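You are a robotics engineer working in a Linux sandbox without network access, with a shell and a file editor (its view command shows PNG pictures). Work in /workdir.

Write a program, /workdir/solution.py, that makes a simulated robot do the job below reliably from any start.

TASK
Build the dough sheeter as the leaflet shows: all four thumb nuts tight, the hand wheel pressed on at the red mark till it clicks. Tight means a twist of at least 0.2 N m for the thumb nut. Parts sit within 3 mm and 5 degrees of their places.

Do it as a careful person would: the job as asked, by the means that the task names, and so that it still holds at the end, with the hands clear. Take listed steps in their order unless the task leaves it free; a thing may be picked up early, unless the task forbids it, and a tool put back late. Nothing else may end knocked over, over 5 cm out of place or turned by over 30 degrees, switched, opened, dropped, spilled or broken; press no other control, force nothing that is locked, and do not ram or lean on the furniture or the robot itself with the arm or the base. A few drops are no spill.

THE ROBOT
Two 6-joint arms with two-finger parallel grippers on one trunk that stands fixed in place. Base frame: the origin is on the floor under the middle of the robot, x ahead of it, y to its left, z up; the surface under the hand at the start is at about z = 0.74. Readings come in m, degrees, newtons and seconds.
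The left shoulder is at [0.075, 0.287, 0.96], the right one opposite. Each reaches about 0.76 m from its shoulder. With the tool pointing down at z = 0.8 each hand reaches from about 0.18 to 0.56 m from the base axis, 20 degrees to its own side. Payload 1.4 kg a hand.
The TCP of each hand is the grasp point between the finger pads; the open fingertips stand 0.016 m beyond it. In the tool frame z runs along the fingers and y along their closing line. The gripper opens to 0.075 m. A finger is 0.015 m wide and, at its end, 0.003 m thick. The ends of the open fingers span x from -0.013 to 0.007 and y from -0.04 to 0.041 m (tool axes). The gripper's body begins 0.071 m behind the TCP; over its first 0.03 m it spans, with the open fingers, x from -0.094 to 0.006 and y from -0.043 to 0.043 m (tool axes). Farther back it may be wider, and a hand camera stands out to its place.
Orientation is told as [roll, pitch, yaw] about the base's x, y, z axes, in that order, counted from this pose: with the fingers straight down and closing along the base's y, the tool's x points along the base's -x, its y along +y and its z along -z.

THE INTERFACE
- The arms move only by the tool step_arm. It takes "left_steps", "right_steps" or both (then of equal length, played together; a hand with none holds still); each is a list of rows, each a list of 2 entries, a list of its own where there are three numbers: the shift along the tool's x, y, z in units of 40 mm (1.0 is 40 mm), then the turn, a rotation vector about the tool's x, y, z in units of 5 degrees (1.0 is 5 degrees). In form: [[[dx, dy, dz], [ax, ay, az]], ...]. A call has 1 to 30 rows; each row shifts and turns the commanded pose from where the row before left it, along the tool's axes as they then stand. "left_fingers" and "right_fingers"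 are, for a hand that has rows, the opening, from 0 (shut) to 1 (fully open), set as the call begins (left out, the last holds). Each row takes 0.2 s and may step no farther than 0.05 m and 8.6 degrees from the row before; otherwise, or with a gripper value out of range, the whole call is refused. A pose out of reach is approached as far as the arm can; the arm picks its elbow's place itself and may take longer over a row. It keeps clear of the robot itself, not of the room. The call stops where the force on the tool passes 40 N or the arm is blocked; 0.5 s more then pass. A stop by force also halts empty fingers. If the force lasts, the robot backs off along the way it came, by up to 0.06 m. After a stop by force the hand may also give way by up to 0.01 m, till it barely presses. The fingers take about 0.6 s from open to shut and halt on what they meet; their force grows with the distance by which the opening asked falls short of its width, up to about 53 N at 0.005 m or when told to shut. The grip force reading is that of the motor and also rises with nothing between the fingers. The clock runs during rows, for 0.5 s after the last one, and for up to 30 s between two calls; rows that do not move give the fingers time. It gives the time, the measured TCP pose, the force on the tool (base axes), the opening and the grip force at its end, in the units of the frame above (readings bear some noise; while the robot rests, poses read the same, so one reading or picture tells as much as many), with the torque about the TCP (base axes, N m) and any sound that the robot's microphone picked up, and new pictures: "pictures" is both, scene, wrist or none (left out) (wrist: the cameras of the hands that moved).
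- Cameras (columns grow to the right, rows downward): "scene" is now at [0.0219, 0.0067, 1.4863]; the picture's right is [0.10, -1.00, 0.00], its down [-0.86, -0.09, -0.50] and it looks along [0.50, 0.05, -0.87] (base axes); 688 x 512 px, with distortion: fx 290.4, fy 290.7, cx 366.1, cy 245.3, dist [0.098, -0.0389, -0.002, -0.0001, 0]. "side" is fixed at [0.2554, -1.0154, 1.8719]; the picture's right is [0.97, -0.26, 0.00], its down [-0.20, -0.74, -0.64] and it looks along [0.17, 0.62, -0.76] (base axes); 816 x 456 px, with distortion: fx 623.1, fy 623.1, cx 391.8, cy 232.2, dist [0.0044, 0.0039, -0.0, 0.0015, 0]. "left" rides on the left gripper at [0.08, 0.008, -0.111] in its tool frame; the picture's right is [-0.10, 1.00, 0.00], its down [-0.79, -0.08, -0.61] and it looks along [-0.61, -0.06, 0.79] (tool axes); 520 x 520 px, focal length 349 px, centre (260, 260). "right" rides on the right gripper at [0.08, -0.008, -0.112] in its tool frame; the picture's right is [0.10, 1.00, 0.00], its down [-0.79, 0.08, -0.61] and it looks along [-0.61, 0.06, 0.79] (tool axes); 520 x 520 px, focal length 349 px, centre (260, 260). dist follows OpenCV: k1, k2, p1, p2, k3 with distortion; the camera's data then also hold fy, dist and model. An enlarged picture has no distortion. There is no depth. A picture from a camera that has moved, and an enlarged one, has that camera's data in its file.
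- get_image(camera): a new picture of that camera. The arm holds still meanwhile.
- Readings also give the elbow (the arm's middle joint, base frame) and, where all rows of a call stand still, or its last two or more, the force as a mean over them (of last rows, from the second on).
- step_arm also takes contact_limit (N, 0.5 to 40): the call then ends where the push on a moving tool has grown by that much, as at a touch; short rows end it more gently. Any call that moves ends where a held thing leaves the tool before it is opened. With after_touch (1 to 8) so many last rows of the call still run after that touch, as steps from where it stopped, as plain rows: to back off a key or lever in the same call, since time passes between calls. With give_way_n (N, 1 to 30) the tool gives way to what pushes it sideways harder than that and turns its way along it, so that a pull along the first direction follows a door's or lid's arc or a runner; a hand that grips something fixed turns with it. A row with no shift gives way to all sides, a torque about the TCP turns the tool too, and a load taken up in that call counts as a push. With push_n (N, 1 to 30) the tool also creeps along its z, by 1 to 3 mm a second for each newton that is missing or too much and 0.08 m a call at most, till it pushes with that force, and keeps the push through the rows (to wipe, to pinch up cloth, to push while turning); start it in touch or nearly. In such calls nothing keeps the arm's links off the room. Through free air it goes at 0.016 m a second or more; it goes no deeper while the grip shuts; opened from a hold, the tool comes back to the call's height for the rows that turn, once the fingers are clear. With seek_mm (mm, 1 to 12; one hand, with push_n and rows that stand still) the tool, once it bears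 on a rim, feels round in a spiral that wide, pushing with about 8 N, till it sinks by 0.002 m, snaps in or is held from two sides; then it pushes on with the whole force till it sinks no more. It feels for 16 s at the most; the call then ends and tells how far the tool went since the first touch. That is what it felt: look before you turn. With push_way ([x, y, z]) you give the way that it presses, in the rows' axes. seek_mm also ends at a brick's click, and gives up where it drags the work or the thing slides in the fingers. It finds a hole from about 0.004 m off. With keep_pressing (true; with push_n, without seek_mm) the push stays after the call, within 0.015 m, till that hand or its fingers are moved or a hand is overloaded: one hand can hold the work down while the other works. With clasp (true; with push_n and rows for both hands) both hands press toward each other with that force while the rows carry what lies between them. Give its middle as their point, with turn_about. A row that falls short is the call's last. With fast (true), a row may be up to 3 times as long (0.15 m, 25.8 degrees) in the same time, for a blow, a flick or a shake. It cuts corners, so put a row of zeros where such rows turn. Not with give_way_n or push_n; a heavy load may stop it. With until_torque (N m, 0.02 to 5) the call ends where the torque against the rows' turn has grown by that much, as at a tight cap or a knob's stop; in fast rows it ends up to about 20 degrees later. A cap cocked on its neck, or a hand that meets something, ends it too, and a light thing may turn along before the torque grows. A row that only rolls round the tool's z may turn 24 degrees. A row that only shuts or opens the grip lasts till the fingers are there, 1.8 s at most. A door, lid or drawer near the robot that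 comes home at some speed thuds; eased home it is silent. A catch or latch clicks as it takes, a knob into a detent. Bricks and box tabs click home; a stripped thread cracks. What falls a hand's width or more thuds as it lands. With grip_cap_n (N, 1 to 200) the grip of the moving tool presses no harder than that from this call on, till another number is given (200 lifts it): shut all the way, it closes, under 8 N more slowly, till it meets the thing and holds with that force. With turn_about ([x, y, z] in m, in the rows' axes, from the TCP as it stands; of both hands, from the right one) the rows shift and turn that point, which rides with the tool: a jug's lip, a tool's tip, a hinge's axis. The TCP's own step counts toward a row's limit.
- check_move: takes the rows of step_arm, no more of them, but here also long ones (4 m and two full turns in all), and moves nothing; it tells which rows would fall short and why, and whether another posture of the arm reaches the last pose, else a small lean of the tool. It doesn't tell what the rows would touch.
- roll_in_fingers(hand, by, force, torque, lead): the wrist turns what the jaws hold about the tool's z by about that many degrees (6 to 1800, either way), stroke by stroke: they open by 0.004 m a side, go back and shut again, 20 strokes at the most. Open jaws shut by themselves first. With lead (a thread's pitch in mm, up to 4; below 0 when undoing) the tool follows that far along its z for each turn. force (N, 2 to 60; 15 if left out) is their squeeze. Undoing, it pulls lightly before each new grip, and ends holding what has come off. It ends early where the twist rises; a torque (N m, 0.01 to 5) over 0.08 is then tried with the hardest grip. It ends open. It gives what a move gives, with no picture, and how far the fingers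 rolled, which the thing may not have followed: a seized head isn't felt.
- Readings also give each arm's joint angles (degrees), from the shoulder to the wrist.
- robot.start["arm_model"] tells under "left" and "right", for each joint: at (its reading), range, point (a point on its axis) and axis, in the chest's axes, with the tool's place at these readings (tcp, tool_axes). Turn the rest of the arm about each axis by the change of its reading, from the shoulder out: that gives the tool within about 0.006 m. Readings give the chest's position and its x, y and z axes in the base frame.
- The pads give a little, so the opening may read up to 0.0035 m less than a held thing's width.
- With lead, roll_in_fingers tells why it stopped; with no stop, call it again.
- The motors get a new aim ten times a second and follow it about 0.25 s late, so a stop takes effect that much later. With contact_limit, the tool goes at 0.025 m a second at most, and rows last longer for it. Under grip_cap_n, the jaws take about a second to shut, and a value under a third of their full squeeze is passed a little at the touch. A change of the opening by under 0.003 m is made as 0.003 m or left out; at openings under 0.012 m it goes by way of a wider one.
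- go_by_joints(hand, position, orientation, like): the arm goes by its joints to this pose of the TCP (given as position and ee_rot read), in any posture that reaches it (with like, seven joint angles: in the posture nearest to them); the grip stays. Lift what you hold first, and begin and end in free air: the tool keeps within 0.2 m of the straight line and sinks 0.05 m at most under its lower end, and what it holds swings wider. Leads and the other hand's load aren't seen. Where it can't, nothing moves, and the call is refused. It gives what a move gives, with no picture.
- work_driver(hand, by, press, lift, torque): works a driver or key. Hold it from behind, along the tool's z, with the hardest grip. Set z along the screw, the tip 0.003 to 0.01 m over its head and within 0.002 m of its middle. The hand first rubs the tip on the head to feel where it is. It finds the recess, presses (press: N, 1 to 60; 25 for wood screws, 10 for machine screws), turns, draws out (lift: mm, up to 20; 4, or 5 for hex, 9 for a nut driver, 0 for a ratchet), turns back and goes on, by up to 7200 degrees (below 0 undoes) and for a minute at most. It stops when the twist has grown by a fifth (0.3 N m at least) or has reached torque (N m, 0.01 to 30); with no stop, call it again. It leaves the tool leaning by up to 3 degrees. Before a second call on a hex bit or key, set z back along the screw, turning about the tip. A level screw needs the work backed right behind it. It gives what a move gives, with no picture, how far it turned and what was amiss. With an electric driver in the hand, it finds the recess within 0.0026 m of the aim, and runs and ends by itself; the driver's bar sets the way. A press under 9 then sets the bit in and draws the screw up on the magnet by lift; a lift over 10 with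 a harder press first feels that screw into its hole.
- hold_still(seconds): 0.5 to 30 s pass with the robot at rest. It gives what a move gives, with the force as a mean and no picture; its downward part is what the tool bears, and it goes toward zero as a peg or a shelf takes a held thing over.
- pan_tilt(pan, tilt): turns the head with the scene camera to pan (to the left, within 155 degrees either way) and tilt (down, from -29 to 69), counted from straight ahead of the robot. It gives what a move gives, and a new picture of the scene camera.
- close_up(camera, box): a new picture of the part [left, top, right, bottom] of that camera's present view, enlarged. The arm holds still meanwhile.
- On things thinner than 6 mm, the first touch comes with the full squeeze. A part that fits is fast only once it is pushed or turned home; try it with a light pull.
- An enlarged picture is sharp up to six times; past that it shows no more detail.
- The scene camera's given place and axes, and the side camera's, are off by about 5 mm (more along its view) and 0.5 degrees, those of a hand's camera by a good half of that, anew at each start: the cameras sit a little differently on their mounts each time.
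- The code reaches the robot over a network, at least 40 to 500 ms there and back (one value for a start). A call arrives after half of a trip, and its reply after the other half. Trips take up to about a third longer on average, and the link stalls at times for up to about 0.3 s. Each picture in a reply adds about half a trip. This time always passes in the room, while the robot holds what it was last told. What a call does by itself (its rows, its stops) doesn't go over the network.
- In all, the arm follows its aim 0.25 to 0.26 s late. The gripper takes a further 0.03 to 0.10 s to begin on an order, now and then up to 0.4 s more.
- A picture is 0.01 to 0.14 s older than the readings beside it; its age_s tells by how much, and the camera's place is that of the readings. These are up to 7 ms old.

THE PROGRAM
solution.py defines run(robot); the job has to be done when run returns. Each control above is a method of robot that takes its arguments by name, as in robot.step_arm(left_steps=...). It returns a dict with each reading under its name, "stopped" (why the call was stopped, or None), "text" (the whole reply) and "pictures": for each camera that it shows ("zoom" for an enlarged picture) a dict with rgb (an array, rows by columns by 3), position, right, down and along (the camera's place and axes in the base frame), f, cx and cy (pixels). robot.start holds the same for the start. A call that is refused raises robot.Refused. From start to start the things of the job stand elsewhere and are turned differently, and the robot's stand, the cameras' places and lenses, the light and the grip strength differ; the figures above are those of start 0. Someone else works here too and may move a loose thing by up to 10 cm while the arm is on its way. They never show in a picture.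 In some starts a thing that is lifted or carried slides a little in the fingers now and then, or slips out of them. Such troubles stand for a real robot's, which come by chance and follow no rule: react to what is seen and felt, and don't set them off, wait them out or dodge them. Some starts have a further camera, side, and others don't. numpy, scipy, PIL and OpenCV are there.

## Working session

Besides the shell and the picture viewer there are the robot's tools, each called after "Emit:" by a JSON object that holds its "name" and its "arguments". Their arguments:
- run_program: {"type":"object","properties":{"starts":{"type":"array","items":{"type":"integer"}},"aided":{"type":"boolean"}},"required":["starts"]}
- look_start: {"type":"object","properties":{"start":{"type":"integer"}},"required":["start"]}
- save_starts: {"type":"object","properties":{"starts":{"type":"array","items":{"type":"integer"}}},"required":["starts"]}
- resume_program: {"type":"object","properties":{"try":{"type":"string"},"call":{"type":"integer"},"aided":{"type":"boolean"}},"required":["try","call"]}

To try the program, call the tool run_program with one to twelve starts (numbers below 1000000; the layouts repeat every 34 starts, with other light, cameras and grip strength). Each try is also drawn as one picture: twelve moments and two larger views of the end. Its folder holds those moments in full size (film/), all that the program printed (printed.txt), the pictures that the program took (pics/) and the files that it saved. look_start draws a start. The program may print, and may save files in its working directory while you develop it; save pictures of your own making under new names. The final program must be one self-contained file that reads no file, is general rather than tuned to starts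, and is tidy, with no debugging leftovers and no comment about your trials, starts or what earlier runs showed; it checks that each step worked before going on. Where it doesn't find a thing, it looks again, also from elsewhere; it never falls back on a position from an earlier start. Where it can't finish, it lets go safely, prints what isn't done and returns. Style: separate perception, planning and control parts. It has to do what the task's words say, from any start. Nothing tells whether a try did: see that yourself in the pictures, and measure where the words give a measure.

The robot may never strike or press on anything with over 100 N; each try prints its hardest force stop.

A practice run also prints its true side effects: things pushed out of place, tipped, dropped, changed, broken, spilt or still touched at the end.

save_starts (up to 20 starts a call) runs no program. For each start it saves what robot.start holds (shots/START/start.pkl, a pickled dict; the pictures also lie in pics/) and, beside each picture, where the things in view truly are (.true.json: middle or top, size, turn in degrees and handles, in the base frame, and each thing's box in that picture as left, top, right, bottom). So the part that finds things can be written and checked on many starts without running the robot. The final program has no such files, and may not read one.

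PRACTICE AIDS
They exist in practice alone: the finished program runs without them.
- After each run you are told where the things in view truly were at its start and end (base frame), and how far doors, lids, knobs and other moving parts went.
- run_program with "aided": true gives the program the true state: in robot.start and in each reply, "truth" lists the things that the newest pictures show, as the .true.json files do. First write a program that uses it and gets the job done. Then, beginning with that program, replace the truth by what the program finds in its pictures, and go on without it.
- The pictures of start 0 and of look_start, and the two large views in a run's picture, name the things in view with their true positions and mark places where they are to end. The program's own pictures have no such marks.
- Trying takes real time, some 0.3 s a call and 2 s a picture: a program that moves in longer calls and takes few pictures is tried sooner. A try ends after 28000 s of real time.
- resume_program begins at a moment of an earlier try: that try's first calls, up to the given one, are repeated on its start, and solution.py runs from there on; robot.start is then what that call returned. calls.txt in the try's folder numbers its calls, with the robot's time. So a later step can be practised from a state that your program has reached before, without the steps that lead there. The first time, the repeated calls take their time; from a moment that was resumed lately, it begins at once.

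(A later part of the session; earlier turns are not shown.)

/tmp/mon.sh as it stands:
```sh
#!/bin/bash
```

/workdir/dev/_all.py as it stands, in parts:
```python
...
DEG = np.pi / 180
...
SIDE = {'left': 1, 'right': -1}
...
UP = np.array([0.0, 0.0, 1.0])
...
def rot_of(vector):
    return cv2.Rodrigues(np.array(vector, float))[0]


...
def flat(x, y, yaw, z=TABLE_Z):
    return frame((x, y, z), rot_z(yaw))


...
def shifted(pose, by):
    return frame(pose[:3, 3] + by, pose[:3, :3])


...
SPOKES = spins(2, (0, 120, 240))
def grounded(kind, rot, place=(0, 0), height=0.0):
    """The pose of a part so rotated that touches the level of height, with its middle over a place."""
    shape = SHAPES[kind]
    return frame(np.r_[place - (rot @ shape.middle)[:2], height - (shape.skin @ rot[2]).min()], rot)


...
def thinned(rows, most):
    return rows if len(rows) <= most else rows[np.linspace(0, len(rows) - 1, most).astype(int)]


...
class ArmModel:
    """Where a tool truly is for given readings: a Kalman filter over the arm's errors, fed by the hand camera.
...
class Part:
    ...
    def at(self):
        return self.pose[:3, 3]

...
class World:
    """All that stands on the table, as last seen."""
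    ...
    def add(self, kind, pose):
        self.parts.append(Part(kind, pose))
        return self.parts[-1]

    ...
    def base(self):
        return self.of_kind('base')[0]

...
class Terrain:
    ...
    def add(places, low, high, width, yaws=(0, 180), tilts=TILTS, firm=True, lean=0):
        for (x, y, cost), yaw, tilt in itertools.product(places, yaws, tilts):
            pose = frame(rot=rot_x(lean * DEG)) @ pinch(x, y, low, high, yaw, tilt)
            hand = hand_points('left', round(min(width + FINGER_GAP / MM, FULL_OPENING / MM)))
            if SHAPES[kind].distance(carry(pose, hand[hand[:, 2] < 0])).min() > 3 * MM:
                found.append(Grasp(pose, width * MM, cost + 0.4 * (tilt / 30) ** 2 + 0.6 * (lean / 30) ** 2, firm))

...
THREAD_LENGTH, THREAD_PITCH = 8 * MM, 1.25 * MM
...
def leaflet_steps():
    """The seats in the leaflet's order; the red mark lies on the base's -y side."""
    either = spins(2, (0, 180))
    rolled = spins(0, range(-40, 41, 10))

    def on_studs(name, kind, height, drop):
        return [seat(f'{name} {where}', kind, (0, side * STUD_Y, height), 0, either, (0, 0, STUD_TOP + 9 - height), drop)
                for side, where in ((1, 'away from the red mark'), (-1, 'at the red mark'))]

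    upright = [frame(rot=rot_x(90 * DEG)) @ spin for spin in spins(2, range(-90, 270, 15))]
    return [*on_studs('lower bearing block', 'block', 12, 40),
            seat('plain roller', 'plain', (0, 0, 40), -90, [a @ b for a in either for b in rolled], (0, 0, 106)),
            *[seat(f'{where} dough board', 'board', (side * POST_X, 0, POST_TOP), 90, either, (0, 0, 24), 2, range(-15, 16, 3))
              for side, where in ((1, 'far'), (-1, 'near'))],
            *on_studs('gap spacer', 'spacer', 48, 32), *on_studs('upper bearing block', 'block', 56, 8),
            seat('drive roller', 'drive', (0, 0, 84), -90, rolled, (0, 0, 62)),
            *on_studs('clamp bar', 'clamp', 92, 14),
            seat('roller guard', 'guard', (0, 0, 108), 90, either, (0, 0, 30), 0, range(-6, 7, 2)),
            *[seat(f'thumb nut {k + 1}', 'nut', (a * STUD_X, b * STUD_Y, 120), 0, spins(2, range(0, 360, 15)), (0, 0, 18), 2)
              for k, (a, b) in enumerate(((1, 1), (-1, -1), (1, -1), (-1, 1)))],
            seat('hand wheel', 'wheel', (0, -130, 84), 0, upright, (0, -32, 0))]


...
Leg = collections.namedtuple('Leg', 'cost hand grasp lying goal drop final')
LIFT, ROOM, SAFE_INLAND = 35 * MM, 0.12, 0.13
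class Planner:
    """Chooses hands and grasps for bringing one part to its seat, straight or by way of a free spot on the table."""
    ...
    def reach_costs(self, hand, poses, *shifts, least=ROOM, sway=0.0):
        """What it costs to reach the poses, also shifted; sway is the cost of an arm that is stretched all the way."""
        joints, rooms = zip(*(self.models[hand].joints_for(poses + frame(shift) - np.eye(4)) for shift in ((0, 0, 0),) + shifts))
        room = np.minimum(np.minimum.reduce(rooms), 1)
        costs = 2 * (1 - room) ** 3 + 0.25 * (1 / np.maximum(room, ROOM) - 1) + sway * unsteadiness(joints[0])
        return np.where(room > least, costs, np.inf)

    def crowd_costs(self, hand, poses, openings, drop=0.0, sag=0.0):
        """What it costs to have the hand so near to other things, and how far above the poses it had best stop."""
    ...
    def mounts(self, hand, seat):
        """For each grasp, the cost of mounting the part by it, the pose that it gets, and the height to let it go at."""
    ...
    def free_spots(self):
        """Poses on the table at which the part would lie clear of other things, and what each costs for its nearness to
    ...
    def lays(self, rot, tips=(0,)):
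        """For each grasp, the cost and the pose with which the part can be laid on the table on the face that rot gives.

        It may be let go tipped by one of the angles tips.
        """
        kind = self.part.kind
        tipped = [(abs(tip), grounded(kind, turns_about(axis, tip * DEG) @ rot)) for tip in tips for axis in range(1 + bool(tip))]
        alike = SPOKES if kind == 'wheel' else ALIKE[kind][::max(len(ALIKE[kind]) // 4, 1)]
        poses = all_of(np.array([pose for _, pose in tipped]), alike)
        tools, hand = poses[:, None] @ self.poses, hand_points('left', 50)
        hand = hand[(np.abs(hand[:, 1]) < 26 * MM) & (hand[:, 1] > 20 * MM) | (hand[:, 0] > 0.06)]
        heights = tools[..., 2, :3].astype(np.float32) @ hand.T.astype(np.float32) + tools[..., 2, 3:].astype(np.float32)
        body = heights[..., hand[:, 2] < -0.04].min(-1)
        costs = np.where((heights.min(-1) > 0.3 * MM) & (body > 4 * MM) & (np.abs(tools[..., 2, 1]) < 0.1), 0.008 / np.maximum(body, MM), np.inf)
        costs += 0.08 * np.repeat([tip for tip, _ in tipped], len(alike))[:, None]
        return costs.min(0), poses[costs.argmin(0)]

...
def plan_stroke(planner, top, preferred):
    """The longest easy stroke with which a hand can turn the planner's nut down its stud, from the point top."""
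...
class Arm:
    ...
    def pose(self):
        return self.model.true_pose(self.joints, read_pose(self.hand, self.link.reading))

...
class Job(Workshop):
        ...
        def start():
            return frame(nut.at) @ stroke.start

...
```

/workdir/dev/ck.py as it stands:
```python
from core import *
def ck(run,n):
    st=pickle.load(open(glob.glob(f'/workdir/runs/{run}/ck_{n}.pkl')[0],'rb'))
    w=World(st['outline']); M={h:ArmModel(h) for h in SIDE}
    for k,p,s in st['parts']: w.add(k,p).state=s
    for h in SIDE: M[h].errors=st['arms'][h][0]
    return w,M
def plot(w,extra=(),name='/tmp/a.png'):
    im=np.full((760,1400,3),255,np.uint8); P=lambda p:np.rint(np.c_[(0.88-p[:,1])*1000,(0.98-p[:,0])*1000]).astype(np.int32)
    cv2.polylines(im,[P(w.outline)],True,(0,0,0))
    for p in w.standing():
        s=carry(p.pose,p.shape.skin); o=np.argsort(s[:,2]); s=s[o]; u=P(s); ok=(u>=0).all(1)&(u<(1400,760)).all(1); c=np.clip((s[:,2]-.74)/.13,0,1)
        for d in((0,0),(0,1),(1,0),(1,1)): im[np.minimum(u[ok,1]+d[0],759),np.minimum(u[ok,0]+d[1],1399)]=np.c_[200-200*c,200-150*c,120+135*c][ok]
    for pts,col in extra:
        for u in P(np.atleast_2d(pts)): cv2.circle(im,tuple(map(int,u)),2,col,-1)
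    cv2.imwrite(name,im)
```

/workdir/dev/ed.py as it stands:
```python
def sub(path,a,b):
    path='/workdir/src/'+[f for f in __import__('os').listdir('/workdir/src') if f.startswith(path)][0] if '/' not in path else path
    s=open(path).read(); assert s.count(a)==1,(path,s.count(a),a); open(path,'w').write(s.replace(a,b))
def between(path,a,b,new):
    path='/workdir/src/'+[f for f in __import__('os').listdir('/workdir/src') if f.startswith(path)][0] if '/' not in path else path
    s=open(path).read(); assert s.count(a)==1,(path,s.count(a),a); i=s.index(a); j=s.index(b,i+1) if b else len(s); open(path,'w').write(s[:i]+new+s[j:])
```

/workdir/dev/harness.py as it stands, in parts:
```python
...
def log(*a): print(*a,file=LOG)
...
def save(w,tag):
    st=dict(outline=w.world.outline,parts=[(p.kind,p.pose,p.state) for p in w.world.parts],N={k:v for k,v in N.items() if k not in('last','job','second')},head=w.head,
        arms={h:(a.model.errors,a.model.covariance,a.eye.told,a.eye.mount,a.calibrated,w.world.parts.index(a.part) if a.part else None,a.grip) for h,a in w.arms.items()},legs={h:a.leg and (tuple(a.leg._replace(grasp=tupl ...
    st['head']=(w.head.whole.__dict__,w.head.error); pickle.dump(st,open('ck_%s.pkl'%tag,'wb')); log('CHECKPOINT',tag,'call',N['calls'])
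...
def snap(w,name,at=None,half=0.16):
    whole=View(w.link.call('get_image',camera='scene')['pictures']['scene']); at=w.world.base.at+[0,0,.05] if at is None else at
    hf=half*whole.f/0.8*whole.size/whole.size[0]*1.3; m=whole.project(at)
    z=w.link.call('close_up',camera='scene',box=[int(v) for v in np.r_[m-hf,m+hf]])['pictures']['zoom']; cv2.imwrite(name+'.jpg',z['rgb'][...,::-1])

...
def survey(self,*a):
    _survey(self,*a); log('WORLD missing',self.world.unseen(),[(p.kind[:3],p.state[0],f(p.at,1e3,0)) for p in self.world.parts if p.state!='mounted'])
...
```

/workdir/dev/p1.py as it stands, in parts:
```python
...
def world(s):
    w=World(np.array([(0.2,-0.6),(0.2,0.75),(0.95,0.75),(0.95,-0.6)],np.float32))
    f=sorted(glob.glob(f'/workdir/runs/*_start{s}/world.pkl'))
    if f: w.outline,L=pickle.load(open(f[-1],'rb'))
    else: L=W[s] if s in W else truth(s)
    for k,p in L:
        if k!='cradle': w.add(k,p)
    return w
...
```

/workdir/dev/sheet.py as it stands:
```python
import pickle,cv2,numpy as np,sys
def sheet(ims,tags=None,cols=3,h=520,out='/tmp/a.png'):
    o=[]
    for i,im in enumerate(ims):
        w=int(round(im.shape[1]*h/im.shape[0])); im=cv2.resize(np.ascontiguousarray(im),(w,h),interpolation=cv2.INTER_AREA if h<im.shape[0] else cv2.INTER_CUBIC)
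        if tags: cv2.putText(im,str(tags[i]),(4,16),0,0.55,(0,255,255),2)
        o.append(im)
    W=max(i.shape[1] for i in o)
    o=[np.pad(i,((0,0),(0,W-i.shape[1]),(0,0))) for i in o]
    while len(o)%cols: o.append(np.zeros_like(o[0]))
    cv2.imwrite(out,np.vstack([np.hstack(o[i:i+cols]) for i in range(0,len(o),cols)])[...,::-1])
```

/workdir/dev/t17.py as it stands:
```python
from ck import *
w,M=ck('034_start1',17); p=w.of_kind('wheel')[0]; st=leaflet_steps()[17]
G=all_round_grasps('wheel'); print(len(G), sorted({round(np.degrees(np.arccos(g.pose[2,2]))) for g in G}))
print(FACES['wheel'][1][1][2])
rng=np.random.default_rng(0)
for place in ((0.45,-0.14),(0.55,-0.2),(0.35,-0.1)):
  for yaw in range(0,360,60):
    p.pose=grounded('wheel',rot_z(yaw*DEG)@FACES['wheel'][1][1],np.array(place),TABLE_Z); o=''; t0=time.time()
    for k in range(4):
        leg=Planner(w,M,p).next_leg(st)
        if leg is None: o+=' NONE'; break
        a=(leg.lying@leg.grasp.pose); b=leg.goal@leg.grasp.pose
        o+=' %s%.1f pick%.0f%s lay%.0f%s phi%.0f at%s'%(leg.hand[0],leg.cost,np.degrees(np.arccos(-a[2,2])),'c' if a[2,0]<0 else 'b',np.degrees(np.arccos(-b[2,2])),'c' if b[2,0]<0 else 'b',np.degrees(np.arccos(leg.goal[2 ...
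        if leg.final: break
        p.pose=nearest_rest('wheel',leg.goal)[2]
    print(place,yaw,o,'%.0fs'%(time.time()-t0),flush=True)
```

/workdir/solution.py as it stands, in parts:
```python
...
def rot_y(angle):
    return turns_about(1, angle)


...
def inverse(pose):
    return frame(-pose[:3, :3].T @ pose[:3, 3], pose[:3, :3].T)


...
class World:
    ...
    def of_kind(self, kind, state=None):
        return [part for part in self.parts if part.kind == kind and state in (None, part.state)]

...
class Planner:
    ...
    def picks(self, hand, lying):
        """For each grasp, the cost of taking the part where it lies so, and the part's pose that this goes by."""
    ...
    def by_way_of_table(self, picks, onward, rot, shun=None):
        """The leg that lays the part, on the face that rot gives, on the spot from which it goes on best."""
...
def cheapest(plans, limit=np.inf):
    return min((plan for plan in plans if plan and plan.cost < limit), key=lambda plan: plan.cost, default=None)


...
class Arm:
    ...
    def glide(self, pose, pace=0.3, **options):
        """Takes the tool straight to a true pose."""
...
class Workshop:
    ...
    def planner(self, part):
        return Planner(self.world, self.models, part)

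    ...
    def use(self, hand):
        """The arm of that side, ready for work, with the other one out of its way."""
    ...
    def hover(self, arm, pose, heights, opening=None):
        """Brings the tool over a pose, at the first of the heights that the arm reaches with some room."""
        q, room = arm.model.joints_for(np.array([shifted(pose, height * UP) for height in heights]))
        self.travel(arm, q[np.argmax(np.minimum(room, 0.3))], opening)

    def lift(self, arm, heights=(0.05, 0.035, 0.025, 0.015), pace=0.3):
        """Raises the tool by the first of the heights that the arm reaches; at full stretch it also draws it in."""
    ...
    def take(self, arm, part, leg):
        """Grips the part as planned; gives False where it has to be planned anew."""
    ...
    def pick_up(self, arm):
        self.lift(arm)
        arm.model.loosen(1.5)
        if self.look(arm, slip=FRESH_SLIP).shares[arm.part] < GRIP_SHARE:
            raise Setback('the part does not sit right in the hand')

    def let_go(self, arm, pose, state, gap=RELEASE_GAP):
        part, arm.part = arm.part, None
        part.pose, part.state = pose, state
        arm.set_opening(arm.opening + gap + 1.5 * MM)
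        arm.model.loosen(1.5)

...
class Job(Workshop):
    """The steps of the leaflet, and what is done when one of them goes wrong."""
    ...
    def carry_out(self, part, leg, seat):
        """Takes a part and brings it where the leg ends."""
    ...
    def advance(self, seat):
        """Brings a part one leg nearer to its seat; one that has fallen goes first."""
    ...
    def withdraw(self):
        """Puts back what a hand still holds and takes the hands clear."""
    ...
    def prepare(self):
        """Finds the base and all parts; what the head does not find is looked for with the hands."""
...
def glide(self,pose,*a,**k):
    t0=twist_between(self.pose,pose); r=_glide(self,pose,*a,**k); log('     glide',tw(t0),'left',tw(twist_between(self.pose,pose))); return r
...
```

```bash
cd /workdir/dev; export OMP_NUM_THREADS=1 PYTHONPATH=.:$PYTHONPATH; python3 - <<'EOF'
from ed import *
sub('g_',"(np.abs(tools[..., 2, 1]) < 0.1), 0.008","(np.abs(tools[..., 2, 1]) < 0.18), 0.008")
EOF
sed -i 's/range(0,360,60)/(0,30,60,90,330)/' t17.py; python3 t17.py &
cat > t18.py <<'EOF'
# are all seats reachable for extreme base places and learnt arm errors?
from ck import *
models=[]
for run,n in (('034_start18',12),('034_start5',17),('034_start2',17),('034_start1',17)):
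    w,M=ck(run,n); models.append(M); print(run,[round(M[h].errors[23]*1e3,1) for h in SIDE])
for x,y,yaw in ((0.56,0.05,0),(0.565,0.22,0),(0.565,0.12,0),(0.39,0.02,0),(0.39,0.23,-8),(0.50,0.02,5),(0.45,0.12,10)):
  for M in models[:3]:
    w=World(np.array([(0.2,-0.6),(0.2,0.75),(0.95,0.75),(0.95,-0.6)],np.float32)); w.add('base',flat(x,y,yaw*DEG)); o=[]
    for st in leaflet_steps():
        p=w.add(st.kind,flat(0.3,-0.3,0)); P=Planner(w,M,p); r={h:P.mounts(h,st) for h in SIDE}
        h=min(r,key=lambda h:(r[h][0]+P.costs).min()); c=r[h][0]+P.costs; g=c.argmin()
        t=st.kind[:3]+':'+(h[0]+'%.1f'%c[g] if np.isfinite(c[g]) else 'NONE')
        if st.kind in('board','guard') and np.isfinite(c[g]): t+='/%d'%round(np.degrees(np.arccos(min(1,r[h][1][g][2,2]))))
        p.pose,p.state=w.base.pose@st.poses[0],'mounted'
        if st.kind=='nut':
            k=plan_stroke(Planner(w,M,p),p.at,h); t+='(NOSTROKE)' if k is None else '(%s%d t%d %.1f)'%(k.hand[0],round(k.angle/DEG),round(np.arccos(-k.start[2,2])/DEG),k.cost); p.pose=shifted(p.pose,-THREAD_LENGTH*UP)
        o.append(t)
    print(x,y,' '.join(o),flush=True)
EOF
python3 t18.py; wait
```

```text
034_start18 [np.float64(2.4), np.float64(10.2)]
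034_start5 [np.float64(12.1), np.float64(2.4)]
034_start2 [np.float64(0.9), np.float64(5.0)]
034_start1 [np.float64(6.4), np.float64(2.3)]
0.56 0.05 blo:l2.0 blo:r2.0 pla:l1.3 boa:l6.4/15 boa:l1.2/3 spa:l1.5 spa:r1.6 blo:l0.6 blo:r0.6 dri:l0.3 cla:l1.6 cla:r1.7 gua:l2.8/6 nut:l0.5(l100 t41 4.0) nut:r0.4(r120 t31 3.3) nut:r0.7(r80 t41 4.2) nut:l0.2(l120 t25 3.2) whe:r0.5
0.56 0.05 blo:l2.0 blo:r2.0 pla:l1.1 boa:NONE boa:l1.3/6 spa:l1.5 spa:r1.8 blo:l0.6 blo:r0.7 dri:l0.4 cla:l1.7 cla:r1.8 gua:NONE nut:l0.6(l80 t41 4.2) nut:r0.4(r120 t36 3.4) nut:r0.7(r80 t41 4.2) nut:l0.4(l120 t31 3.3) whe:r0.5
0.56 0.05 blo:l1.9 blo:r2.0 pla:l0.7 boa:l4.2/12 boa:l1.1/3 spa:l1.3 spa:r1.7 blo:l0.4 blo:r0.6 dri:l0.3 cla:l1.5 cla:r1.7 gua:l1.2/4 nut:l0.4(l100 t36 3.7) nut:r0.4(r120 t31 3.3) nut:r0.7(r80 t41 4.2) nut:l0.1(l140 t18 2.8) whe:r0.5
0.565 0.22 blo:l1.9 blo:l2.0 pla:l0.3 boa:l4.8/15 boa:l0.7/0 spa:l1.5 spa:l1.6 blo:l0.5 blo:l0.6 dri:l0.1 cla:l1.6 cla:l1.8 gua:l2.1/6 nut:l0.5(l100 t36 3.8) nut:l0.3(l120 t31 3.3) nut:l0.6(l80 t41 4.2) nut:l0.2(l120 t18 3.1) whe:r0.5
0.565 0.22 blo:l2.0 blo:l2.0 pla:l0.3 boa:NONE boa:l0.7/0 spa:l1.5 spa:l1.6 blo:l0.6 blo:l0.7 dri:l0.3 cla:l1.6 cla:l1.8 gua:NONE nut:l0.5(l100 t41 3.8) nut:l0.4(l100 t31 3.6) nut:l0.7(l80 t41 4.4) nut:l0.2(l120 t25 3.1) whe:r0.5
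0.565 0.22 blo:l1.7 blo:l2.0 pla:l0.3 boa:l3.4/12 boa:l0.7/0 spa:l1.3 spa:l1.5 blo:l0.4 blo:l0.6 dri:l0.1 cla:l1.5 cla:l1.6 gua:l0.6/2 nut:l0.4(l120 t36 3.4) nut:l0.2(l140 t25 3.1) nut:l0.5(l100 t36 3.8) nut:l0.1(l180 t10 2.6) whe:r0.5
0.565 0.12 blo:l2.0 blo:l2.0 pla:l0.3 boa:l5.3/15 boa:l0.8/0 spa:l1.5 spa:l1.9 blo:l0.5 blo:l0.7 dri:l0.3 cla:l1.6 cla:l2.1 gua:l2.0/6 nut:l0.5(l100 t36 3.8) nut:l0.5(l100 t41 3.9) nut:r1.0(r60 t41 5.3) nut:l0.2(l120 t18 3.1) whe:r0.5
0.565 0.12 blo:l2.0 blo:r2.0 pla:l0.3 boa:NONE boa:l0.8/0 spa:l1.5 spa:r1.9 blo:l0.6 blo:r0.8 dri:l0.3 cla:l1.6 cla:r2.1 gua:NONE nut:l0.5(l100 t41 3.9) nut:r0.5(r100 t41 3.9) nut:r1.0(r60 t41 5.4) nut:l0.2(l120 t25 3.1) whe:r0.5
0.565 0.12 blo:l1.9 blo:l2.0 pla:l0.3 boa:l3.9/12 boa:l0.7/0 spa:l1.3 spa:l1.9 blo:l0.4 blo:l0.7 dri:l0.2 cla:l1.5 cla:l1.9 gua:l0.7/2 nut:l0.4(l120 t36 3.5) nut:l0.4(l100 t36 3.7) nut:l0.8(l80 t41 4.8) nut:l0.1(l180 t10 2.6) whe:r0.5
0.39 0.02 blo:l1.5 blo:r1.5 pla:l0.3 boa:l0.8/0 boa:l1.0/3 spa:l1.1 spa:r1.1 blo:l0.2 blo:r0.2 dri:l0.1 cla:l1.3 cla:r1.3 gua:l0.1/0 nut:l0.1(l200 t10 2.4) nut:r0.1(r200 t0 2.4) nut:r0.1(r200 t0 2.4) nut:l0.1(l200 t0 2.4) whe:r0.5
0.39 0.02 blo:l1.5 blo:r1.5 pla:l0.3 boa:r0.8/0 boa:l1.0/3 spa:l1.2 spa:r1.1 blo:l0.2 blo:r0.2 dri:l0.1 cla:l1.4 cla:r1.3 gua:r0.1/0 nut:l0.1(l200 t10 2.5) nut:r0.1(r200 t0 2.4) nut:r0.1(r200 t0 2.4) nut:l0.1(l200 t0 2.4) whe:r0.5
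180 [0, 6, 12, 18, 24, 30, 36, 42, 48, 54, 60, 156, 162]
[ 0.342   0.     -0.9397]
(0.45, -0.14) 0  r12.7 pick37c lay10c phi160 at[ 0.45 -0.15] r12.7 pick37c lay10c phi160 at[ 0.45 -0.14] l14.7 pick43c lay55b phi65 at[ 0.35 -0.23] r0.5 pick20b lay70c phi90 at[ 0.46 -0.01] 22s
0.39 0.02 blo:l1.5 blo:r1.5 pla:l0.3 boa:l0.8/0 boa:l1.0/3 spa:l1.1 spa:r1.1 blo:l0.2 blo:r0.2 dri:l0.1 cla:l1.3 cla:r1.3 gua:l0.1/0 nut:l0.1(l200 t0 2.4) nut:r0.1(r200 t0 2.4) nut:r0.1(r200 t0 2.4) nut:l0.1(l200 t0 2.4) whe:r0.5
0.39 0.23 blo:l1.5 blo:l1.5 pla:l0.7 boa:l0.8/0 boa:l0.8/0 spa:l1.1 spa:l1.1 blo:l0.3 blo:l0.3 dri:l0.1 cla:l1.3 cla:l1.3 gua:l0.1/0 nut:l0.1(l200 t0 2.4) nut:l0.1(l200 t0 2.4) nut:l0.1(l200 t0 2.4) nut:l0.1(l200 t0 2.4) whe:r0.5
0.39 0.23 blo:l1.5 blo:l1.5 pla:l0.7 boa:l0.8/0 boa:l0.8/0 spa:l1.1 spa:l1.1 blo:l0.3 blo:l0.3 dri:l0.1 cla:l1.3 cla:l1.3 gua:l0.1/0 nut:l0.1(l200 t10 2.4) nut:l0.1(l200 t0 2.4) nut:l0.1(l200 t10 2.4) nut:l0.1(l200 t0 2.4) whe:r0.5
0.39 0.23 blo:l1.5 blo:l1.5 pla:l0.7 boa:l0.8/0 boa:l0.8/0 spa:l1.1 spa:l1.1 blo:l0.3 blo:l0.3 dri:l0.1 cla:l1.3 cla:l1.3 gua:l0.1/0 nut:l0.1(l200 t0 2.4) nut:l0.1(l200 t0 2.4) nut:l0.1(l200 t0 2.4) nut:l0.1(l200 t0 2.4) whe:r0.5
0.5 0.02 blo:l1.5 blo:r1.5 pla:l0.6 boa:l2.3/0 boa:l1.1/3 spa:l1.2 spa:r1.3 blo:l0.4 blo:r0.4 dri:l0.3 cla:l1.4 cla:r1.5 gua:l0.6/0 nut:l0.2(l140 t31 3.1) nut:r0.1(r200 t10 2.4) nut:r0.3(r120 t31 3.3) nut:l0.1(l160 t10 2.7) whe:r0.5
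0.5 0.02 blo:l1.5 blo:r1.5 pla:l0.7 boa:l3.1/6 boa:l1.1/3 spa:l1.3 spa:r1.3 blo:l0.4 blo:r0.4 dri:l0.3 cla:l1.5 cla:r1.5 gua:l0.7/0 nut:l0.3(l120 t31 3.3) nut:r0.1(r180 t10 2.5) nut:r0.4(r120 t31 3.3) nut:l0.1(l140 t18 2.9) whe:r0.6
0.5 0.02 blo:l1.5 blo:r1.5 pla:l0.3 boa:l1.3/0 boa:l1.0/3 spa:l1.2 spa:r1.3 blo:l0.3 blo:r0.4 dri:l0.2 cla:l1.4 cla:r1.5 gua:l0.4/0 nut:l0.2(l160 t18 2.7) nut:r0.1(r200 t10 2.5) nut:r0.3(r120 t31 3.3) nut:l0.1(l200 t0 2.4) whe:r0.5
0.45 0.12 blo:l1.5 blo:r1.9 pla:l0.7 boa:l1.0/0 boa:r1.0/0 spa:l1.1 spa:r1.3 blo:l0.3 blo:r0.4 dri:l0.1 cla:l1.3 cla:r1.5 gua:l0.1/0 nut:l0.1(l200 t10 2.4) nut:r0.1(r180 t10 2.7) nut:l0.4(l120 t36 3.4) nut:l0.1(l200 t0 2.4) whe:r0.5
0.45 0.12 blo:l1.5 blo:r1.9 pla:l0.7 boa:l1.0/0 boa:r1.0/0 spa:l1.2 spa:r1.3 blo:l0.3 blo:r0.4 dri:l0.1 cla:l1.4 cla:r1.5 gua:l0.2/0 nut:l0.1(l200 t10 2.5) nut:l0.2(r140 t18 3.1) nut:l0.5(l120 t41 3.6) nut:l0.1(l200 t0 2.4) whe:r0.5
0.45 0.12 blo:l1.5 blo:l1.6 pla:l0.7 boa:l1.0/0 boa:r1.0/0 spa:l1.1 spa:l1.3 blo:l0.3 blo:l0.4 dri:l0.1 cla:l1.3 cla:l1.5 gua:l0.1/0 nut:l0.1(l200 t0 2.4) nut:l0.1(l180 t10 2.5) nut:l0.3(l120 t25 3.2) nut:l0.1(l200 t0 2.4) whe:r0.5
(0.45, -0.14) 30  r12.7 pick37c lay10c phi160 at[ 0.44 -0.15] r12.7 pick37c lay10c phi160 at[ 0.44 -0.15] r12.7 pick37c lay10c phi160 at[ 0.44 -0.15] r12.7 pick37c lay10c phi160 at[ 0.44 -0.15] 40s
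(0.45, -0.14) 60  r12.7 pick37c lay10c phi160 at[ 0.44 -0.15] r12.7 pick37c lay10c phi160 at[ 0.44 -0.15] r12.7 pick37c lay10c phi160 at[ 0.44 -0.15] r12.7 pick37c lay10c phi160 at[ 0.44 -0.15] 41s
(0.45, -0.14) 90  r12.7 pick37c lay10c phi160 at[ 0.46 -0.16] r12.7 pick37c lay10c phi160 at[ 0.46 -0.15] r12.9 pick43c lay55b phi65 at[ 0.46 -0.17] r0.5 pick20b lay70c phi90 at[ 0.46 -0.01] 24s
(0.45, -0.14) 330  r14.8 pick43c lay55b phi65 at[ 0.44 -0.16] r0.5 pick20b lay70c phi90 at[ 0.46 -0.01] 3s
(0.55, -0.2) 0  r12.7 pick15c lay15c phi160 at[ 0.55 -0.21] r12.9 pick43c lay55b phi65 at[ 0.52 -0.2 ] r0.5 pick20b lay70c phi90 at[ 0.46 -0.01] 13s
(0.55, -0.2) 30  r12.7 pick15c lay15c phi160 at[ 0.55 -0.21] r12.9 pick43c lay55b phi65 at[ 0.52 -0.2 ] r0.5 pick20b lay70c phi90 at[ 0.46 -0.01] 12s
(0.55, -0.2) 60  r12.7 pick42c lay12c phi160 at[ 0.55 -0.22] r12.7 pick42c lay12c phi160 at[ 0.55 -0.22] r12.7 pick42c lay12c phi160 at[ 0.55 -0.22] r12.7 pick42c lay12c phi160 at[ 0.55 -0.22] 31s
(0.55, -0.2) 90  r12.9 pick43c lay55b phi65 at[ 0.52 -0.2 ] r0.5 pick20b lay70c phi90 at[ 0.46 -0.01] 3s
(0.55, -0.2) 330  r12.7 pick15c lay15c phi160 at[ 0.55 -0.21] r12.9 pick43c lay55b phi65 at[ 0.52 -0.2 ] r0.5 pick20b lay70c phi90 at[ 0.46 -0.01] 15s
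(0.35, -0.1) 0  l14.0 pick43c lay55b phi65 at[ 0.35 -0.23] r0.5 pick20b lay70c phi90 at[ 0.46 -0.01] 4s
(0.35, -0.1) 30  r12.8 pick11c lay11c phi160 at[ 0.4  -0.12] r12.9 pick43c lay55b phi65 at[ 0.4  -0.13] r0.5 pick20b lay70c phi90 at[ 0.46 -0.01] 13s
(0.35, -0.1) 60  r12.8 pick11c lay11c phi160 at[ 0.4  -0.12] r12.9 pick43c lay55b phi65 at[ 0.4  -0.14] r0.5 pick20b lay70c phi90 at[ 0.46 -0.01] 10s
(0.35, -0.1) 90  r15.4 pick43c lay55b phi65 at[ 0.4  -0.13] r0.5 pick20b lay70c phi90 at[ 0.46 -0.01] 5s
(0.35, -0.1) 330  r12.9 pick43c lay55b phi65 at[ 0.4  -0.11] r0.5 pick20b lay70c phi90 at[ 0.46 -0.01] 5s
```

```bash
cd /workdir/dev; export OMP_NUM_THREADS=1 PYTHONPATH=.:$PYTHONPATH; python3 - <<'EOF'
from ed import *
sub('g_',"alike = SPOKES if kind == 'wheel' else","alike = SPOKES if kind == 'wheel' and rot[2, 2] == 1 else")
sub('g_',"2, range(-15, 16, 3))","2, range(-24, 25, 3))")
sub('g_',"0, range(-6, 7, 2))","0, range(-12, 13, 2))")
EOF
sed -i 's/(0,30,60,90,330)/(0,30,60)/' t17.py; python3 t17.py | cut -c1-220 &
sed -i 's/^for x,y,yaw in .*/for x,y,yaw in ((0.56,0.05,0),(0.565,0.22,0),(0.565,0.12,0)):/; s/models\[:3\]/models[1:2]/' t18.py; python3 t18.py; wait
```

```text
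034_start18 [np.float64(2.4), np.float64(10.2)]
034_start5 [np.float64(12.1), np.float64(2.4)]
034_start2 [np.float64(0.9), np.float64(5.0)]
034_start1 [np.float64(6.4), np.float64(2.3)]
0.56 0.05 blo:l2.0 blo:r2.0 pla:l1.1 boa:l6.3/21 boa:l1.3/6 spa:l1.5 spa:r1.8 blo:l0.6 blo:r0.7 dri:l0.4 cla:l1.7 cla:r1.8 gua:l2.6/12 nut:l0.6(l80 t41 4.2) nut:r0.4(r120 t36 3.4) nut:r0.7(r80 t41 4.2) nut:l0.4(l120 t31 3.3) whe:r0.5
0.565 0.22 blo:l2.0 blo:l2.0 pla:l0.3 boa:l5.2/18 boa:l0.7/0 spa:l1.5 spa:l1.6 blo:l0.6 blo:l0.7 dri:l0.3 cla:l1.6 cla:l1.8 gua:l1.7/10 nut:l0.5(l100 t41 3.8) nut:l0.4(l100 t31 3.6) nut:l0.7(l80 t41 4.4) nut:l0.2(l120 t25 3.1) whe:r0.5
0.565 0.12 blo:l2.0 blo:r2.0 pla:l0.3 boa:l5.7/18 boa:l0.8/0 spa:l1.5 spa:r1.9 blo:l0.6 blo:r0.8 dri:l0.3 cla:l1.6 cla:r2.1 gua:l2.0/10 nut:l0.5(l100 t41 3.9) nut:r0.5(r100 t41 3.9) nut:r1.0(r60 t41 5.4) nut:l0.2(l120 t25 3.1) whe:r0.5
180 [0, 6, 12, 18, 24, 30, 36, 42, 48, 54, 60, 156, 162]
[ 0.342   0.     -0.9397]
(0.45, -0.14) 0  r12.7 pick11c lay11c phi160 at[ 0.45 -0.14] r12.9 pick43c lay55b phi65 at[ 0.45 -0.16] r0.5 pick20b lay70c phi90 at[ 0.46 -0.01] 11s
(0.45, -0.14) 30  r12.7 pick11c lay11c phi160 at[ 0.45 -0.15] r12.9 pick43c lay55b phi65 at[ 0.44 -0.16] r0.5 pick20b lay70c phi90 at[ 0.46 -0.01] 10s
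(0.45, -0.14) 60  r12.7 pick11c lay11c phi160 at[ 0.45 -0.15] r12.9 pick43c lay55b phi65 at[ 0.44 -0.16] r0.5 pick20b lay70c phi90 at[ 0.46 -0.01] 10s
(0.55, -0.2) 0  r12.7 pick15c lay15c phi160 at[ 0.55 -0.21] r12.9 pick43c lay55b phi65 at[ 0.52 -0.2 ] r0.5 pick20b lay70c phi90 at[ 0.46 -0.01] 9s
(0.55, -0.2) 30  r12.7 pick15c lay15c phi160 at[ 0.55 -0.21] r12.9 pick43c lay55b phi65 at[ 0.52 -0.2 ] r0.5 pick20b lay70c phi90 at[ 0.46 -0.01] 9s
(0.55, -0.2) 60  r12.7 pick12c lay12c phi160 at[ 0.55 -0.22] r12.9 pick43c lay55b phi65 at[ 0.52 -0.21] r0.5 pick20b lay70c phi90 at[ 0.46 -0.01] 9s
(0.35, -0.1) 0  l14.0 pick43c lay55b phi65 at[ 0.35 -0.23] r0.5 pick20b lay70c phi90 at[ 0.46 -0.01] 3s
(0.35, -0.1) 30  r12.8 pick11c lay11c phi160 at[ 0.4  -0.12] r12.9 pick43c lay55b phi65 at[ 0.4  -0.14] r0.5 pick20b lay70c phi90 at[ 0.46 -0.01] 10s
(0.35, -0.1) 60  r12.8 pick11c lay11c phi160 at[ 0.4  -0.11] r12.9 pick43c lay55b phi65 at[ 0.41 -0.13] r0.5 pick20b lay70c phi90 at[ 0.46 -0.01] 12s
```

```bash
cd /workdir/dev; cat > main_flip.py <<'EOF'
import sys
sys.path.insert(0,'/workdir/dev')
from harness import *
def run(robot):
    w=Job(robot); w.prepare(); st=leaflet_steps()[17]; p=w.world.of_kind('wheel')[0]
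    # practice set-up: stand the wheel on its rim, past upright, so that it topples on its handle
    P=w.planner(p); picks={h:P.picks(h,p.pose) for h in SIDE}
    legs=[P.by_way_of_table(picks,{h:np.zeros(len(P.poses)) for h in SIDE},rot_y(-a*DEG)) for a in (105,112)]
    leg=cheapest(legs); log('SETUP',leg.cost,leg.goal)
    try: w.carry_out(p,leg,None)
    except Setback as e: print('setup',e); w.withdraw(); w.survey()
    save(w,'down'); snap(w,'down',p.at); print('after setup',p.state,p.pose[2,:3])
    for k in range(4):
        if p.state=='loose' and not p.askew: break
        try: w.advance(st)
        except Setback as e: print('setback',e); w.withdraw(); w.survey(st)
        print(k,p.state,p.at,p.pose[2,:3])
    w.withdraw(); snap(w,'end',p.at)
EOF
cp main_flip.py ../solution.py; (setsid nohup /tmp/mon.sh >/dev/null 2>&1 &) ; sleep 2; cat /tmp/mon.txt; ls -la /tmp/mon.sh
```

```text
-rwxr-xr-x 1 agent agent 244 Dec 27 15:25 /tmp/mon.sh
cat: /tmp/mon.txt: No such file or directory
```

Emit:
{"name": "run_program", "arguments": {"starts": [0,3,7], "aided": true}}

```text
start 0: the program crashed; ended at 15 s after 11 calls; force stops 0; side effects: none; picture: runs/035_start0/film.png
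truly, at the start (base frame, m): sheeter base middle [0.45, 0.02, 0.804], turned -90.0 degrees; bearing block middle [0.327, -0.244, 0.758], turned -8.0 degrees; bearing block middle [0.329, -0.348, 0.758], turned 65.0 degrees; bearing block middle [0.512, -0.445, 0.758], turned -31.0 degrees; bearing block middle [0.478, -0.251, 0.758], turned 11.0 degrees; gap spacer middle [0.717, -0.374, 0.744], turned -79.0 degrees; clamp bar middle [0.329, -0.482, 0.748], turned -32.0 degrees; dough board middle [0.606, 0.082, 0.749], turned 86.0 degrees; gap spacer middle [0.431, -0.144, 0.744], turned 94.0 degrees; clamp bar middle [0.444, -0.384, 0.748], turned -174.0 degrees; dough board middle [0.629, -0.11, 0.749], turned -90.0 degrees; plain roller middle [0.416, 0.286, 0.766], turned -90.0 degrees; drive roller middle [0.431, 0.209, 0.766], turned -90.0 degrees; roller guard middle [0.407, 0.492, 0.754], turned -143.0 degrees; thumb nut middle [0.304, 0.126, 0.747], turned -1.0 degrees; thumb nut middle [0.303, 0.017, 0.747], turned 62.0 degrees
truly, at the end (base frame, m): sheeter base middle [0.45, 0.02, 0.804], turned -90.0 degrees; bearing block middle [0.327, -0.244, 0.758], turned -8.0 degrees; bearing block middle [0.329, -0.348, 0.758], turned 65.0 degrees; bearing block middle [0.512, -0.445, 0.758], turned -31.0 degrees; bearing block middle [0.478, -0.251, 0.758], turned 11.0 degrees; gap spacer middle [0.717, -0.374, 0.744], turned -79.0 degrees; clamp bar middle [0.329, -0.482, 0.748], turned -32.0 degrees; dough board middle [0.606, 0.082, 0.749], turned 86.0 degrees; gap spacer middle [0.431, -0.144, 0.744], turned 94.0 degrees; clamp bar middle [0.444, -0.384, 0.748], turned -174.0 degrees; dough board middle [0.629, -0.11, 0.749], turned -90.0 degrees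; plain roller middle [0.416, 0.286, 0.766], turned -90.0 degrees; drive roller middle [0.431, 0.209, 0.766], turned -90.0 degrees; roller guard middle [0.407, 0.492, 0.754], turned -143.0 degrees; thumb nut middle [0.304, 0.126, 0.747], turned -1.0 degrees; thumb nut middle [0.303, 0.017, 0.747], turned 62.0 degrees
Traceback (most recent call last):
  File "solution.py", line 9, in run
    leg=cheapest(legs); log('SETUP',leg.cost,leg.goal)
                                    ^^^^^^^^
AttributeError: 'NoneType' object has no attribute 'cost'

start 3: the program crashed; ended at 17 s after 11 calls; force stops 0; side effects: none; picture: runs/035_start3/film.png
truly, at the start (base frame, m): sheeter base middle [0.481, 0.069, 0.804], turned -89.0 degrees; bearing block middle [0.553, -0.14, 0.758], turned 166.0 degrees; bearing block middle [0.576, -0.414, 0.758], turned 157.0 degrees; bearing block middle [0.519, -0.253, 0.758], turned -31.0 degrees; bearing block middle [0.354, -0.344, 0.758], turned -61.0 degrees; gap spacer middle [0.388, -0.214, 0.744], turned -26.0 degrees; clamp bar middle [0.388, -0.449, 0.748], turned 143.0 degrees; dough board middle [0.659, 0.125, 0.749], turned -91.0 degrees; gap spacer middle [0.38, -0.11, 0.744], turned 91.0 degrees; clamp bar middle [0.459, -0.339, 0.748], turned -87.0 degrees; dough board middle [0.631, -0.078, 0.749], turned -86.0 degrees; plain roller middle [0.553, 0.38, 0.766], turned -91.0 degrees; drive roller middle [0.566, 0.302, 0.766], turned -91.0 degrees; roller guard middle [0.571, 0.513, 0.754], turned -22.0 degrees; thumb nut middle [0.387, 0.24, 0.747], turned 34.0 degrees; thumb nut middle [0.351, 0.115, 0.747], turned -175.0 degrees
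truly, at the end (base frame, m): sheeter base middle [0.481, 0.069, 0.804], turned -89.0 degrees; bearing block middle [0.553, -0.14, 0.758], turned 166.0 degrees; bearing block middle [0.576, -0.414, 0.758], turned 157.0 degrees; bearing block middle [0.519, -0.253, 0.758], turned -31.0 degrees; bearing block middle [0.354, -0.344, 0.758], turned -61.0 degrees; gap spacer middle [0.388, -0.214, 0.744], turned -26.0 degrees; clamp bar middle [0.388, -0.449, 0.748], turned 143.0 degrees; dough board middle [0.659, 0.125, 0.749], turned -91.0 degrees; gap spacer middle [0.38, -0.11, 0.744], turned 91.0 degrees; clamp bar middle [0.459, -0.339, 0.748], turned -87.0 degrees; dough board middle [0.631, -0.078, 0.749], turned -86.0 degrees; plain roller middle [0.553, 0.38, 0.766], turned -91.0 degrees; drive roller middle [0.566, 0.302, 0.766], turned -91.0 degrees; roller guard middle [0.571, 0.513, 0.754], turned -22.0 degrees; thumb nut middle [0.387, 0.24, 0.747], turned 34.0 degrees; thumb nut middle [0.351, 0.115, 0.747], turned -175.0 degrees
Traceback (most recent call last):
  File "solution.py", line 9, in run
    leg=cheapest(legs); log('SETUP',leg.cost,leg.goal)
                                    ^^^^^^^^
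AttributeError: 'NoneType' object has no attribute 'cost'

start 7: the program crashed; ended at 14 s after 11 calls; force stops 0; side effects: none; picture: runs/035_start7/film.png
truly, at the start (base frame, m): sheeter base middle [0.407, 0.132, 0.804], turned -88.0 degrees; bearing block middle [0.3, -0.051, 0.758], turned 122.0 degrees; bearing block middle [0.415, -0.079, 0.758], turned 48.0 degrees; bearing block middle [0.523, -0.144, 0.758], turned 93.0 degrees; bearing block middle [0.28, -0.31, 0.758], turned 55.0 degrees; gap spacer middle [0.381, -0.327, 0.744], turned 97.0 degrees; clamp bar middle [0.277, -0.178, 0.748], turned -112.0 degrees; dough board middle [0.579, 0.178, 0.749], turned -73.0 degrees; gap spacer middle [0.636, -0.045, 0.744], turned 173.0 degrees; clamp bar middle [0.419, -0.221, 0.748], turned -109.0 degrees; dough board middle [0.566, -0.018, 0.749], turned -96.0 degrees; plain roller middle [0.456, 0.412, 0.766], turned -100.0 degrees; drive roller middle [0.457, 0.333, 0.766], turned -100.0 degrees; roller guard middle [0.435, 0.59, 0.754], turned -11.0 degrees; thumb nut middle [0.238, 0.26, 0.747], turned -161.0 degrees; thumb nut middle [0.261, 0.177, 0.747], turned -123.0 degrees
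truly, at the end (base frame, m): sheeter base middle [0.407, 0.132, 0.804], turned -88.0 degrees; bearing block middle [0.3, -0.051, 0.758], turned 122.0 degrees; bearing block middle [0.415, -0.079, 0.758], turned 48.0 degrees; bearing block middle [0.523, -0.144, 0.758], turned 93.0 degrees; bearing block middle [0.28, -0.31, 0.758], turned 55.0 degrees; gap spacer middle [0.381, -0.327, 0.744], turned 97.0 degrees; clamp bar middle [0.277, -0.178, 0.748], turned -112.0 degrees; dough board middle [0.579, 0.178, 0.749], turned -73.0 degrees; gap spacer middle [0.636, -0.045, 0.744], turned 173.0 degrees; clamp bar middle [0.419, -0.221, 0.748], turned -109.0 degrees; dough board middle [0.566, -0.018, 0.749], turned -96.0 degrees; plain roller middle [0.456, 0.412, 0.766], turned -100.0 degrees; drive roller middle [0.457, 0.333, 0.766], turned -100.0 degrees; roller guard middle [0.435, 0.59, 0.754], turned -11.0 degrees; thumb nut middle [0.238, 0.26, 0.747], turned -161.0 degrees; thumb nut middle [0.261, 0.177, 0.747], turned -123.0 degrees
Traceback (most recent call last):
  File "solution.py", line 9, in run
    leg=cheapest(legs); log('SETUP',leg.cost,leg.goal)
                                    ^^^^^^^^
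AttributeError: 'NoneType' object has no attribute 'cost'
```

```bash
cd /workdir/dev; timeout 3 bash -x /tmp/mon.sh 2>&1 | head; cat /tmp/mon.txt; cat > setup_flip.py <<'EOF'
from core import *
def upset_leg(w,M,p):
    P=Planner(w,M,p); best=None; spots,way=P.free_spots(); spots=spots[way<0.9]; spots=thinned(spots[(spots[:,1,3]<w.base.at[1])&(spots[:,0,3]>0.33)],400)
    for h in SIDE:
        c,ly=P.picks(h,p.pose)
        for g in np.argsort(c)[:60]:
            if not np.isfinite(c[g]): continue
            G=P.poses[g]
            for a in (-112,112):
                rot=rot_of(a*DEG*G[:3,1]); pose=shifted(grounded('wheel',rot),0.02*UP)
                if pose[2,0]<0.2: continue
                tools=spots@pose@G; r=P.reach_costs(h,tools,LIFT*UP); k=np.argsort(r)[:20]; k=k[np.isfinite(r[k])]
                if not len(k): continue
                cc=r[k]+P.crowd_costs(h,tools[k],np.full(len(k),0.041))[0]+c[g]; j=cc.argmin()
                if best is None or cc[j]<best.cost: best=Leg(cc[j],h,P.grasps[g],ly[g],spots[k[j]]@pose,0,False)
    return best
if __name__=='__main__':
    from p1 import world
    for s in (0,3,7):
        w=world(s); M={h:ArmModel(h) for h in SIDE}; p=w.of_kind('wheel')[0]; t0=time.time(); l=upset_leg(w,M,p); print(s,l.cost,l.goal,time.time()-t0)
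EOF
export OMP_NUM_THREADS=1 PYTHONPATH=.:$PYTHONPATH; python3 setup_flip.py
```

```text
+ true
++ date +%T
++ free -m
++ awk '/Mem/{print $3}'
++ ps -eo pcpu,rss,comm --sort=-rss
++ tail -7
++ head -8
++ awk '{printf "%s:%s/%dM ",$3,$1,$2/1024}'
+ echo '18:05:44 1.32 343 python3.13:0.5/16M process_api:0.3/14M bash:0.0/4M bash:0.0/4M ps:0.0/3M awk:0.0/3M head:0.0/3M '
18:05:44 1.32 343 python3.13:0.5/16M process_api:0.3/14M bash:0.0/4M bash:0.0/4M ps:0.0/3M awk:0.0/3M head:0.0/3M Traceback (most recent call last):
  File "/workdir/dev/setup_flip.py", line 20, in <module>
    w=world(s); M={h:ArmModel(h) for h in SIDE}; p=w.of_kind('wheel')[0]; t0=time.time(); l=upset_leg(w,M,p); print(s,l.cost,l.goal,time.time()-t0)
                                                   ~~~~~~~~~~~~~~~~~~^^^
IndexError: list index out of range
```

```bash
cd /workdir/dev; export OMP_NUM_THREADS=1 PYTHONPATH=.:$PYTHONPATH; ls ../runs/*/world.pkl; sed -i 's/for s in (0,3,7)/for s in (1,2,18)/' setup_flip.py; python3 setup_flip.py; python3 - <<'EOF'
s=open('main_flip.py').read()
a=s.index("    P=w.planner(p)"); b=s.index("    try: w.carry_out")
s=s[:a]+"    leg=upset_leg(w.world,w.models,p); log('SETUP',leg.cost,leg.goal)\n"+s[b:]
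s=s.replace("from harness import *\n","from harness import *\nfrom setup_flip import upset_leg\n")
s=s.replace("    try: w.carry_out(p,leg,None)\n","""    try:
        arm=w.use(leg.hand); assert w.take(arm,p,leg); w.pick_up(arm); w.hover(arm,leg.goal@inverse(arm.grip),(LIFT,.025)); arm.glide(leg.goal@inverse(arm.grip))
        w.let_go(arm,arm.pose@arm.grip,'lost',0.03); w.lift(arm,(0.08,0.05),-arm.pose[:3,2]); w.lift(arm); w.survey()
""")
open('main_flip.py','w').write(s)
EOF
cp main_flip.py ../solution.py
```

```text
../runs/008_start12/world.pkl
../runs/009_start1/world.pkl
../runs/009_start11/world.pkl
../runs/011_start1/world.pkl
../runs/011_start11/world.pkl
../runs/012_start11/world.pkl
../runs/026_start1/world.pkl
../runs/026_start12/world.pkl
../runs/026_start2/world.pkl
../runs/027_start10/world.pkl
../runs/027_start14/world.pkl
../runs/027_start17/world.pkl
../runs/027_start18/world.pkl
../runs/027_start5/world.pkl
../runs/027_start7/world.pkl
../runs/029_start1/world.pkl
../runs/029_start12/world.pkl
../runs/029_start2/world.pkl
../runs/029_start5/world.pkl
../runs/031_start10/world.pkl
../runs/031_start5/world.pkl
../runs/033_start10/world.pkl
../runs/033_start5/world.pkl
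../runs/034_start1/world.pkl
../runs/034_start18/world.pkl
../runs/034_start2/world.pkl
../runs/034_start5/world.pkl
1 inf [[-0.6649  0.1295 -0.7356  0.3516]
 [ 0.7073  0.4256 -0.5644 -0.4437]
 [ 0.24   -0.8956 -0.3746  0.8102]
 [ 0.      0.      0.      1.    ]] 1.8947477340698242
2 inf [[ 0.9079  0.3437 -0.24    0.339 ]
 [ 0.3437 -0.2825  0.8956 -0.3397]
 [ 0.24   -0.8956 -0.3746  0.8102]
 [ 0.      0.      0.      1.    ]] 0.6306130886077881Traceback (most recent call last):
  File "/workdir/dev/setup_flip.py", line 20, in <module>
    w=world(s); M={h:ArmModel(h) for h in SIDE}; p=w.of_kind('wheel')[0]; t0=time.time(); l=upset_leg(w,M,p); print(s,l.cost,l.goal,time.time()-t0)
                                                                                                                      ^^^^^^
AttributeError: 'NoneType' object has no attribute 'cost'
```

```bash
timeout 570 bash /tmp/mon.sh >/dev/null 2>&1 &
sleep 1; echo started
```

```text
started
```

```bash
cd /workdir/dev; export OMP_NUM_THREADS=1 PYTHONPATH=.:$PYTHONPATH; sed -i 's/0.02\*UP/0.045*UP/; s/\[:60\]/[:190]/; s/if pose\[2,0\]<0.2: continue/if pose[2,0]<-0.3 or (pose@G)[2,2]>0: continue/; s/print(s,l.cost,l.goal,/print(s,l and l.cost,l and l.goal,/; s/(1,2,18)/(1,2,5,7,14,17)/' setup_flip.py; python3 setup_flip.py | grep -v "^ "
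```

```text
1 0.7417777777777778 [[-0.7071  0.2649 -0.6556  0.395 ]
2 0.7417777777777778 [[-0.885  -0.0432 -0.4636  0.3611]
5 0.7417777777777778 [[-0.885  -0.0432 -0.4636  0.5261]
7 0.7417777777777778 [[-0.7073  0.4256 -0.5644  0.423 ]
14 None None 0.6163935661315918
17 0.7417777777777778 [[-0.9239  0.1434 -0.3548  0.4638]
```

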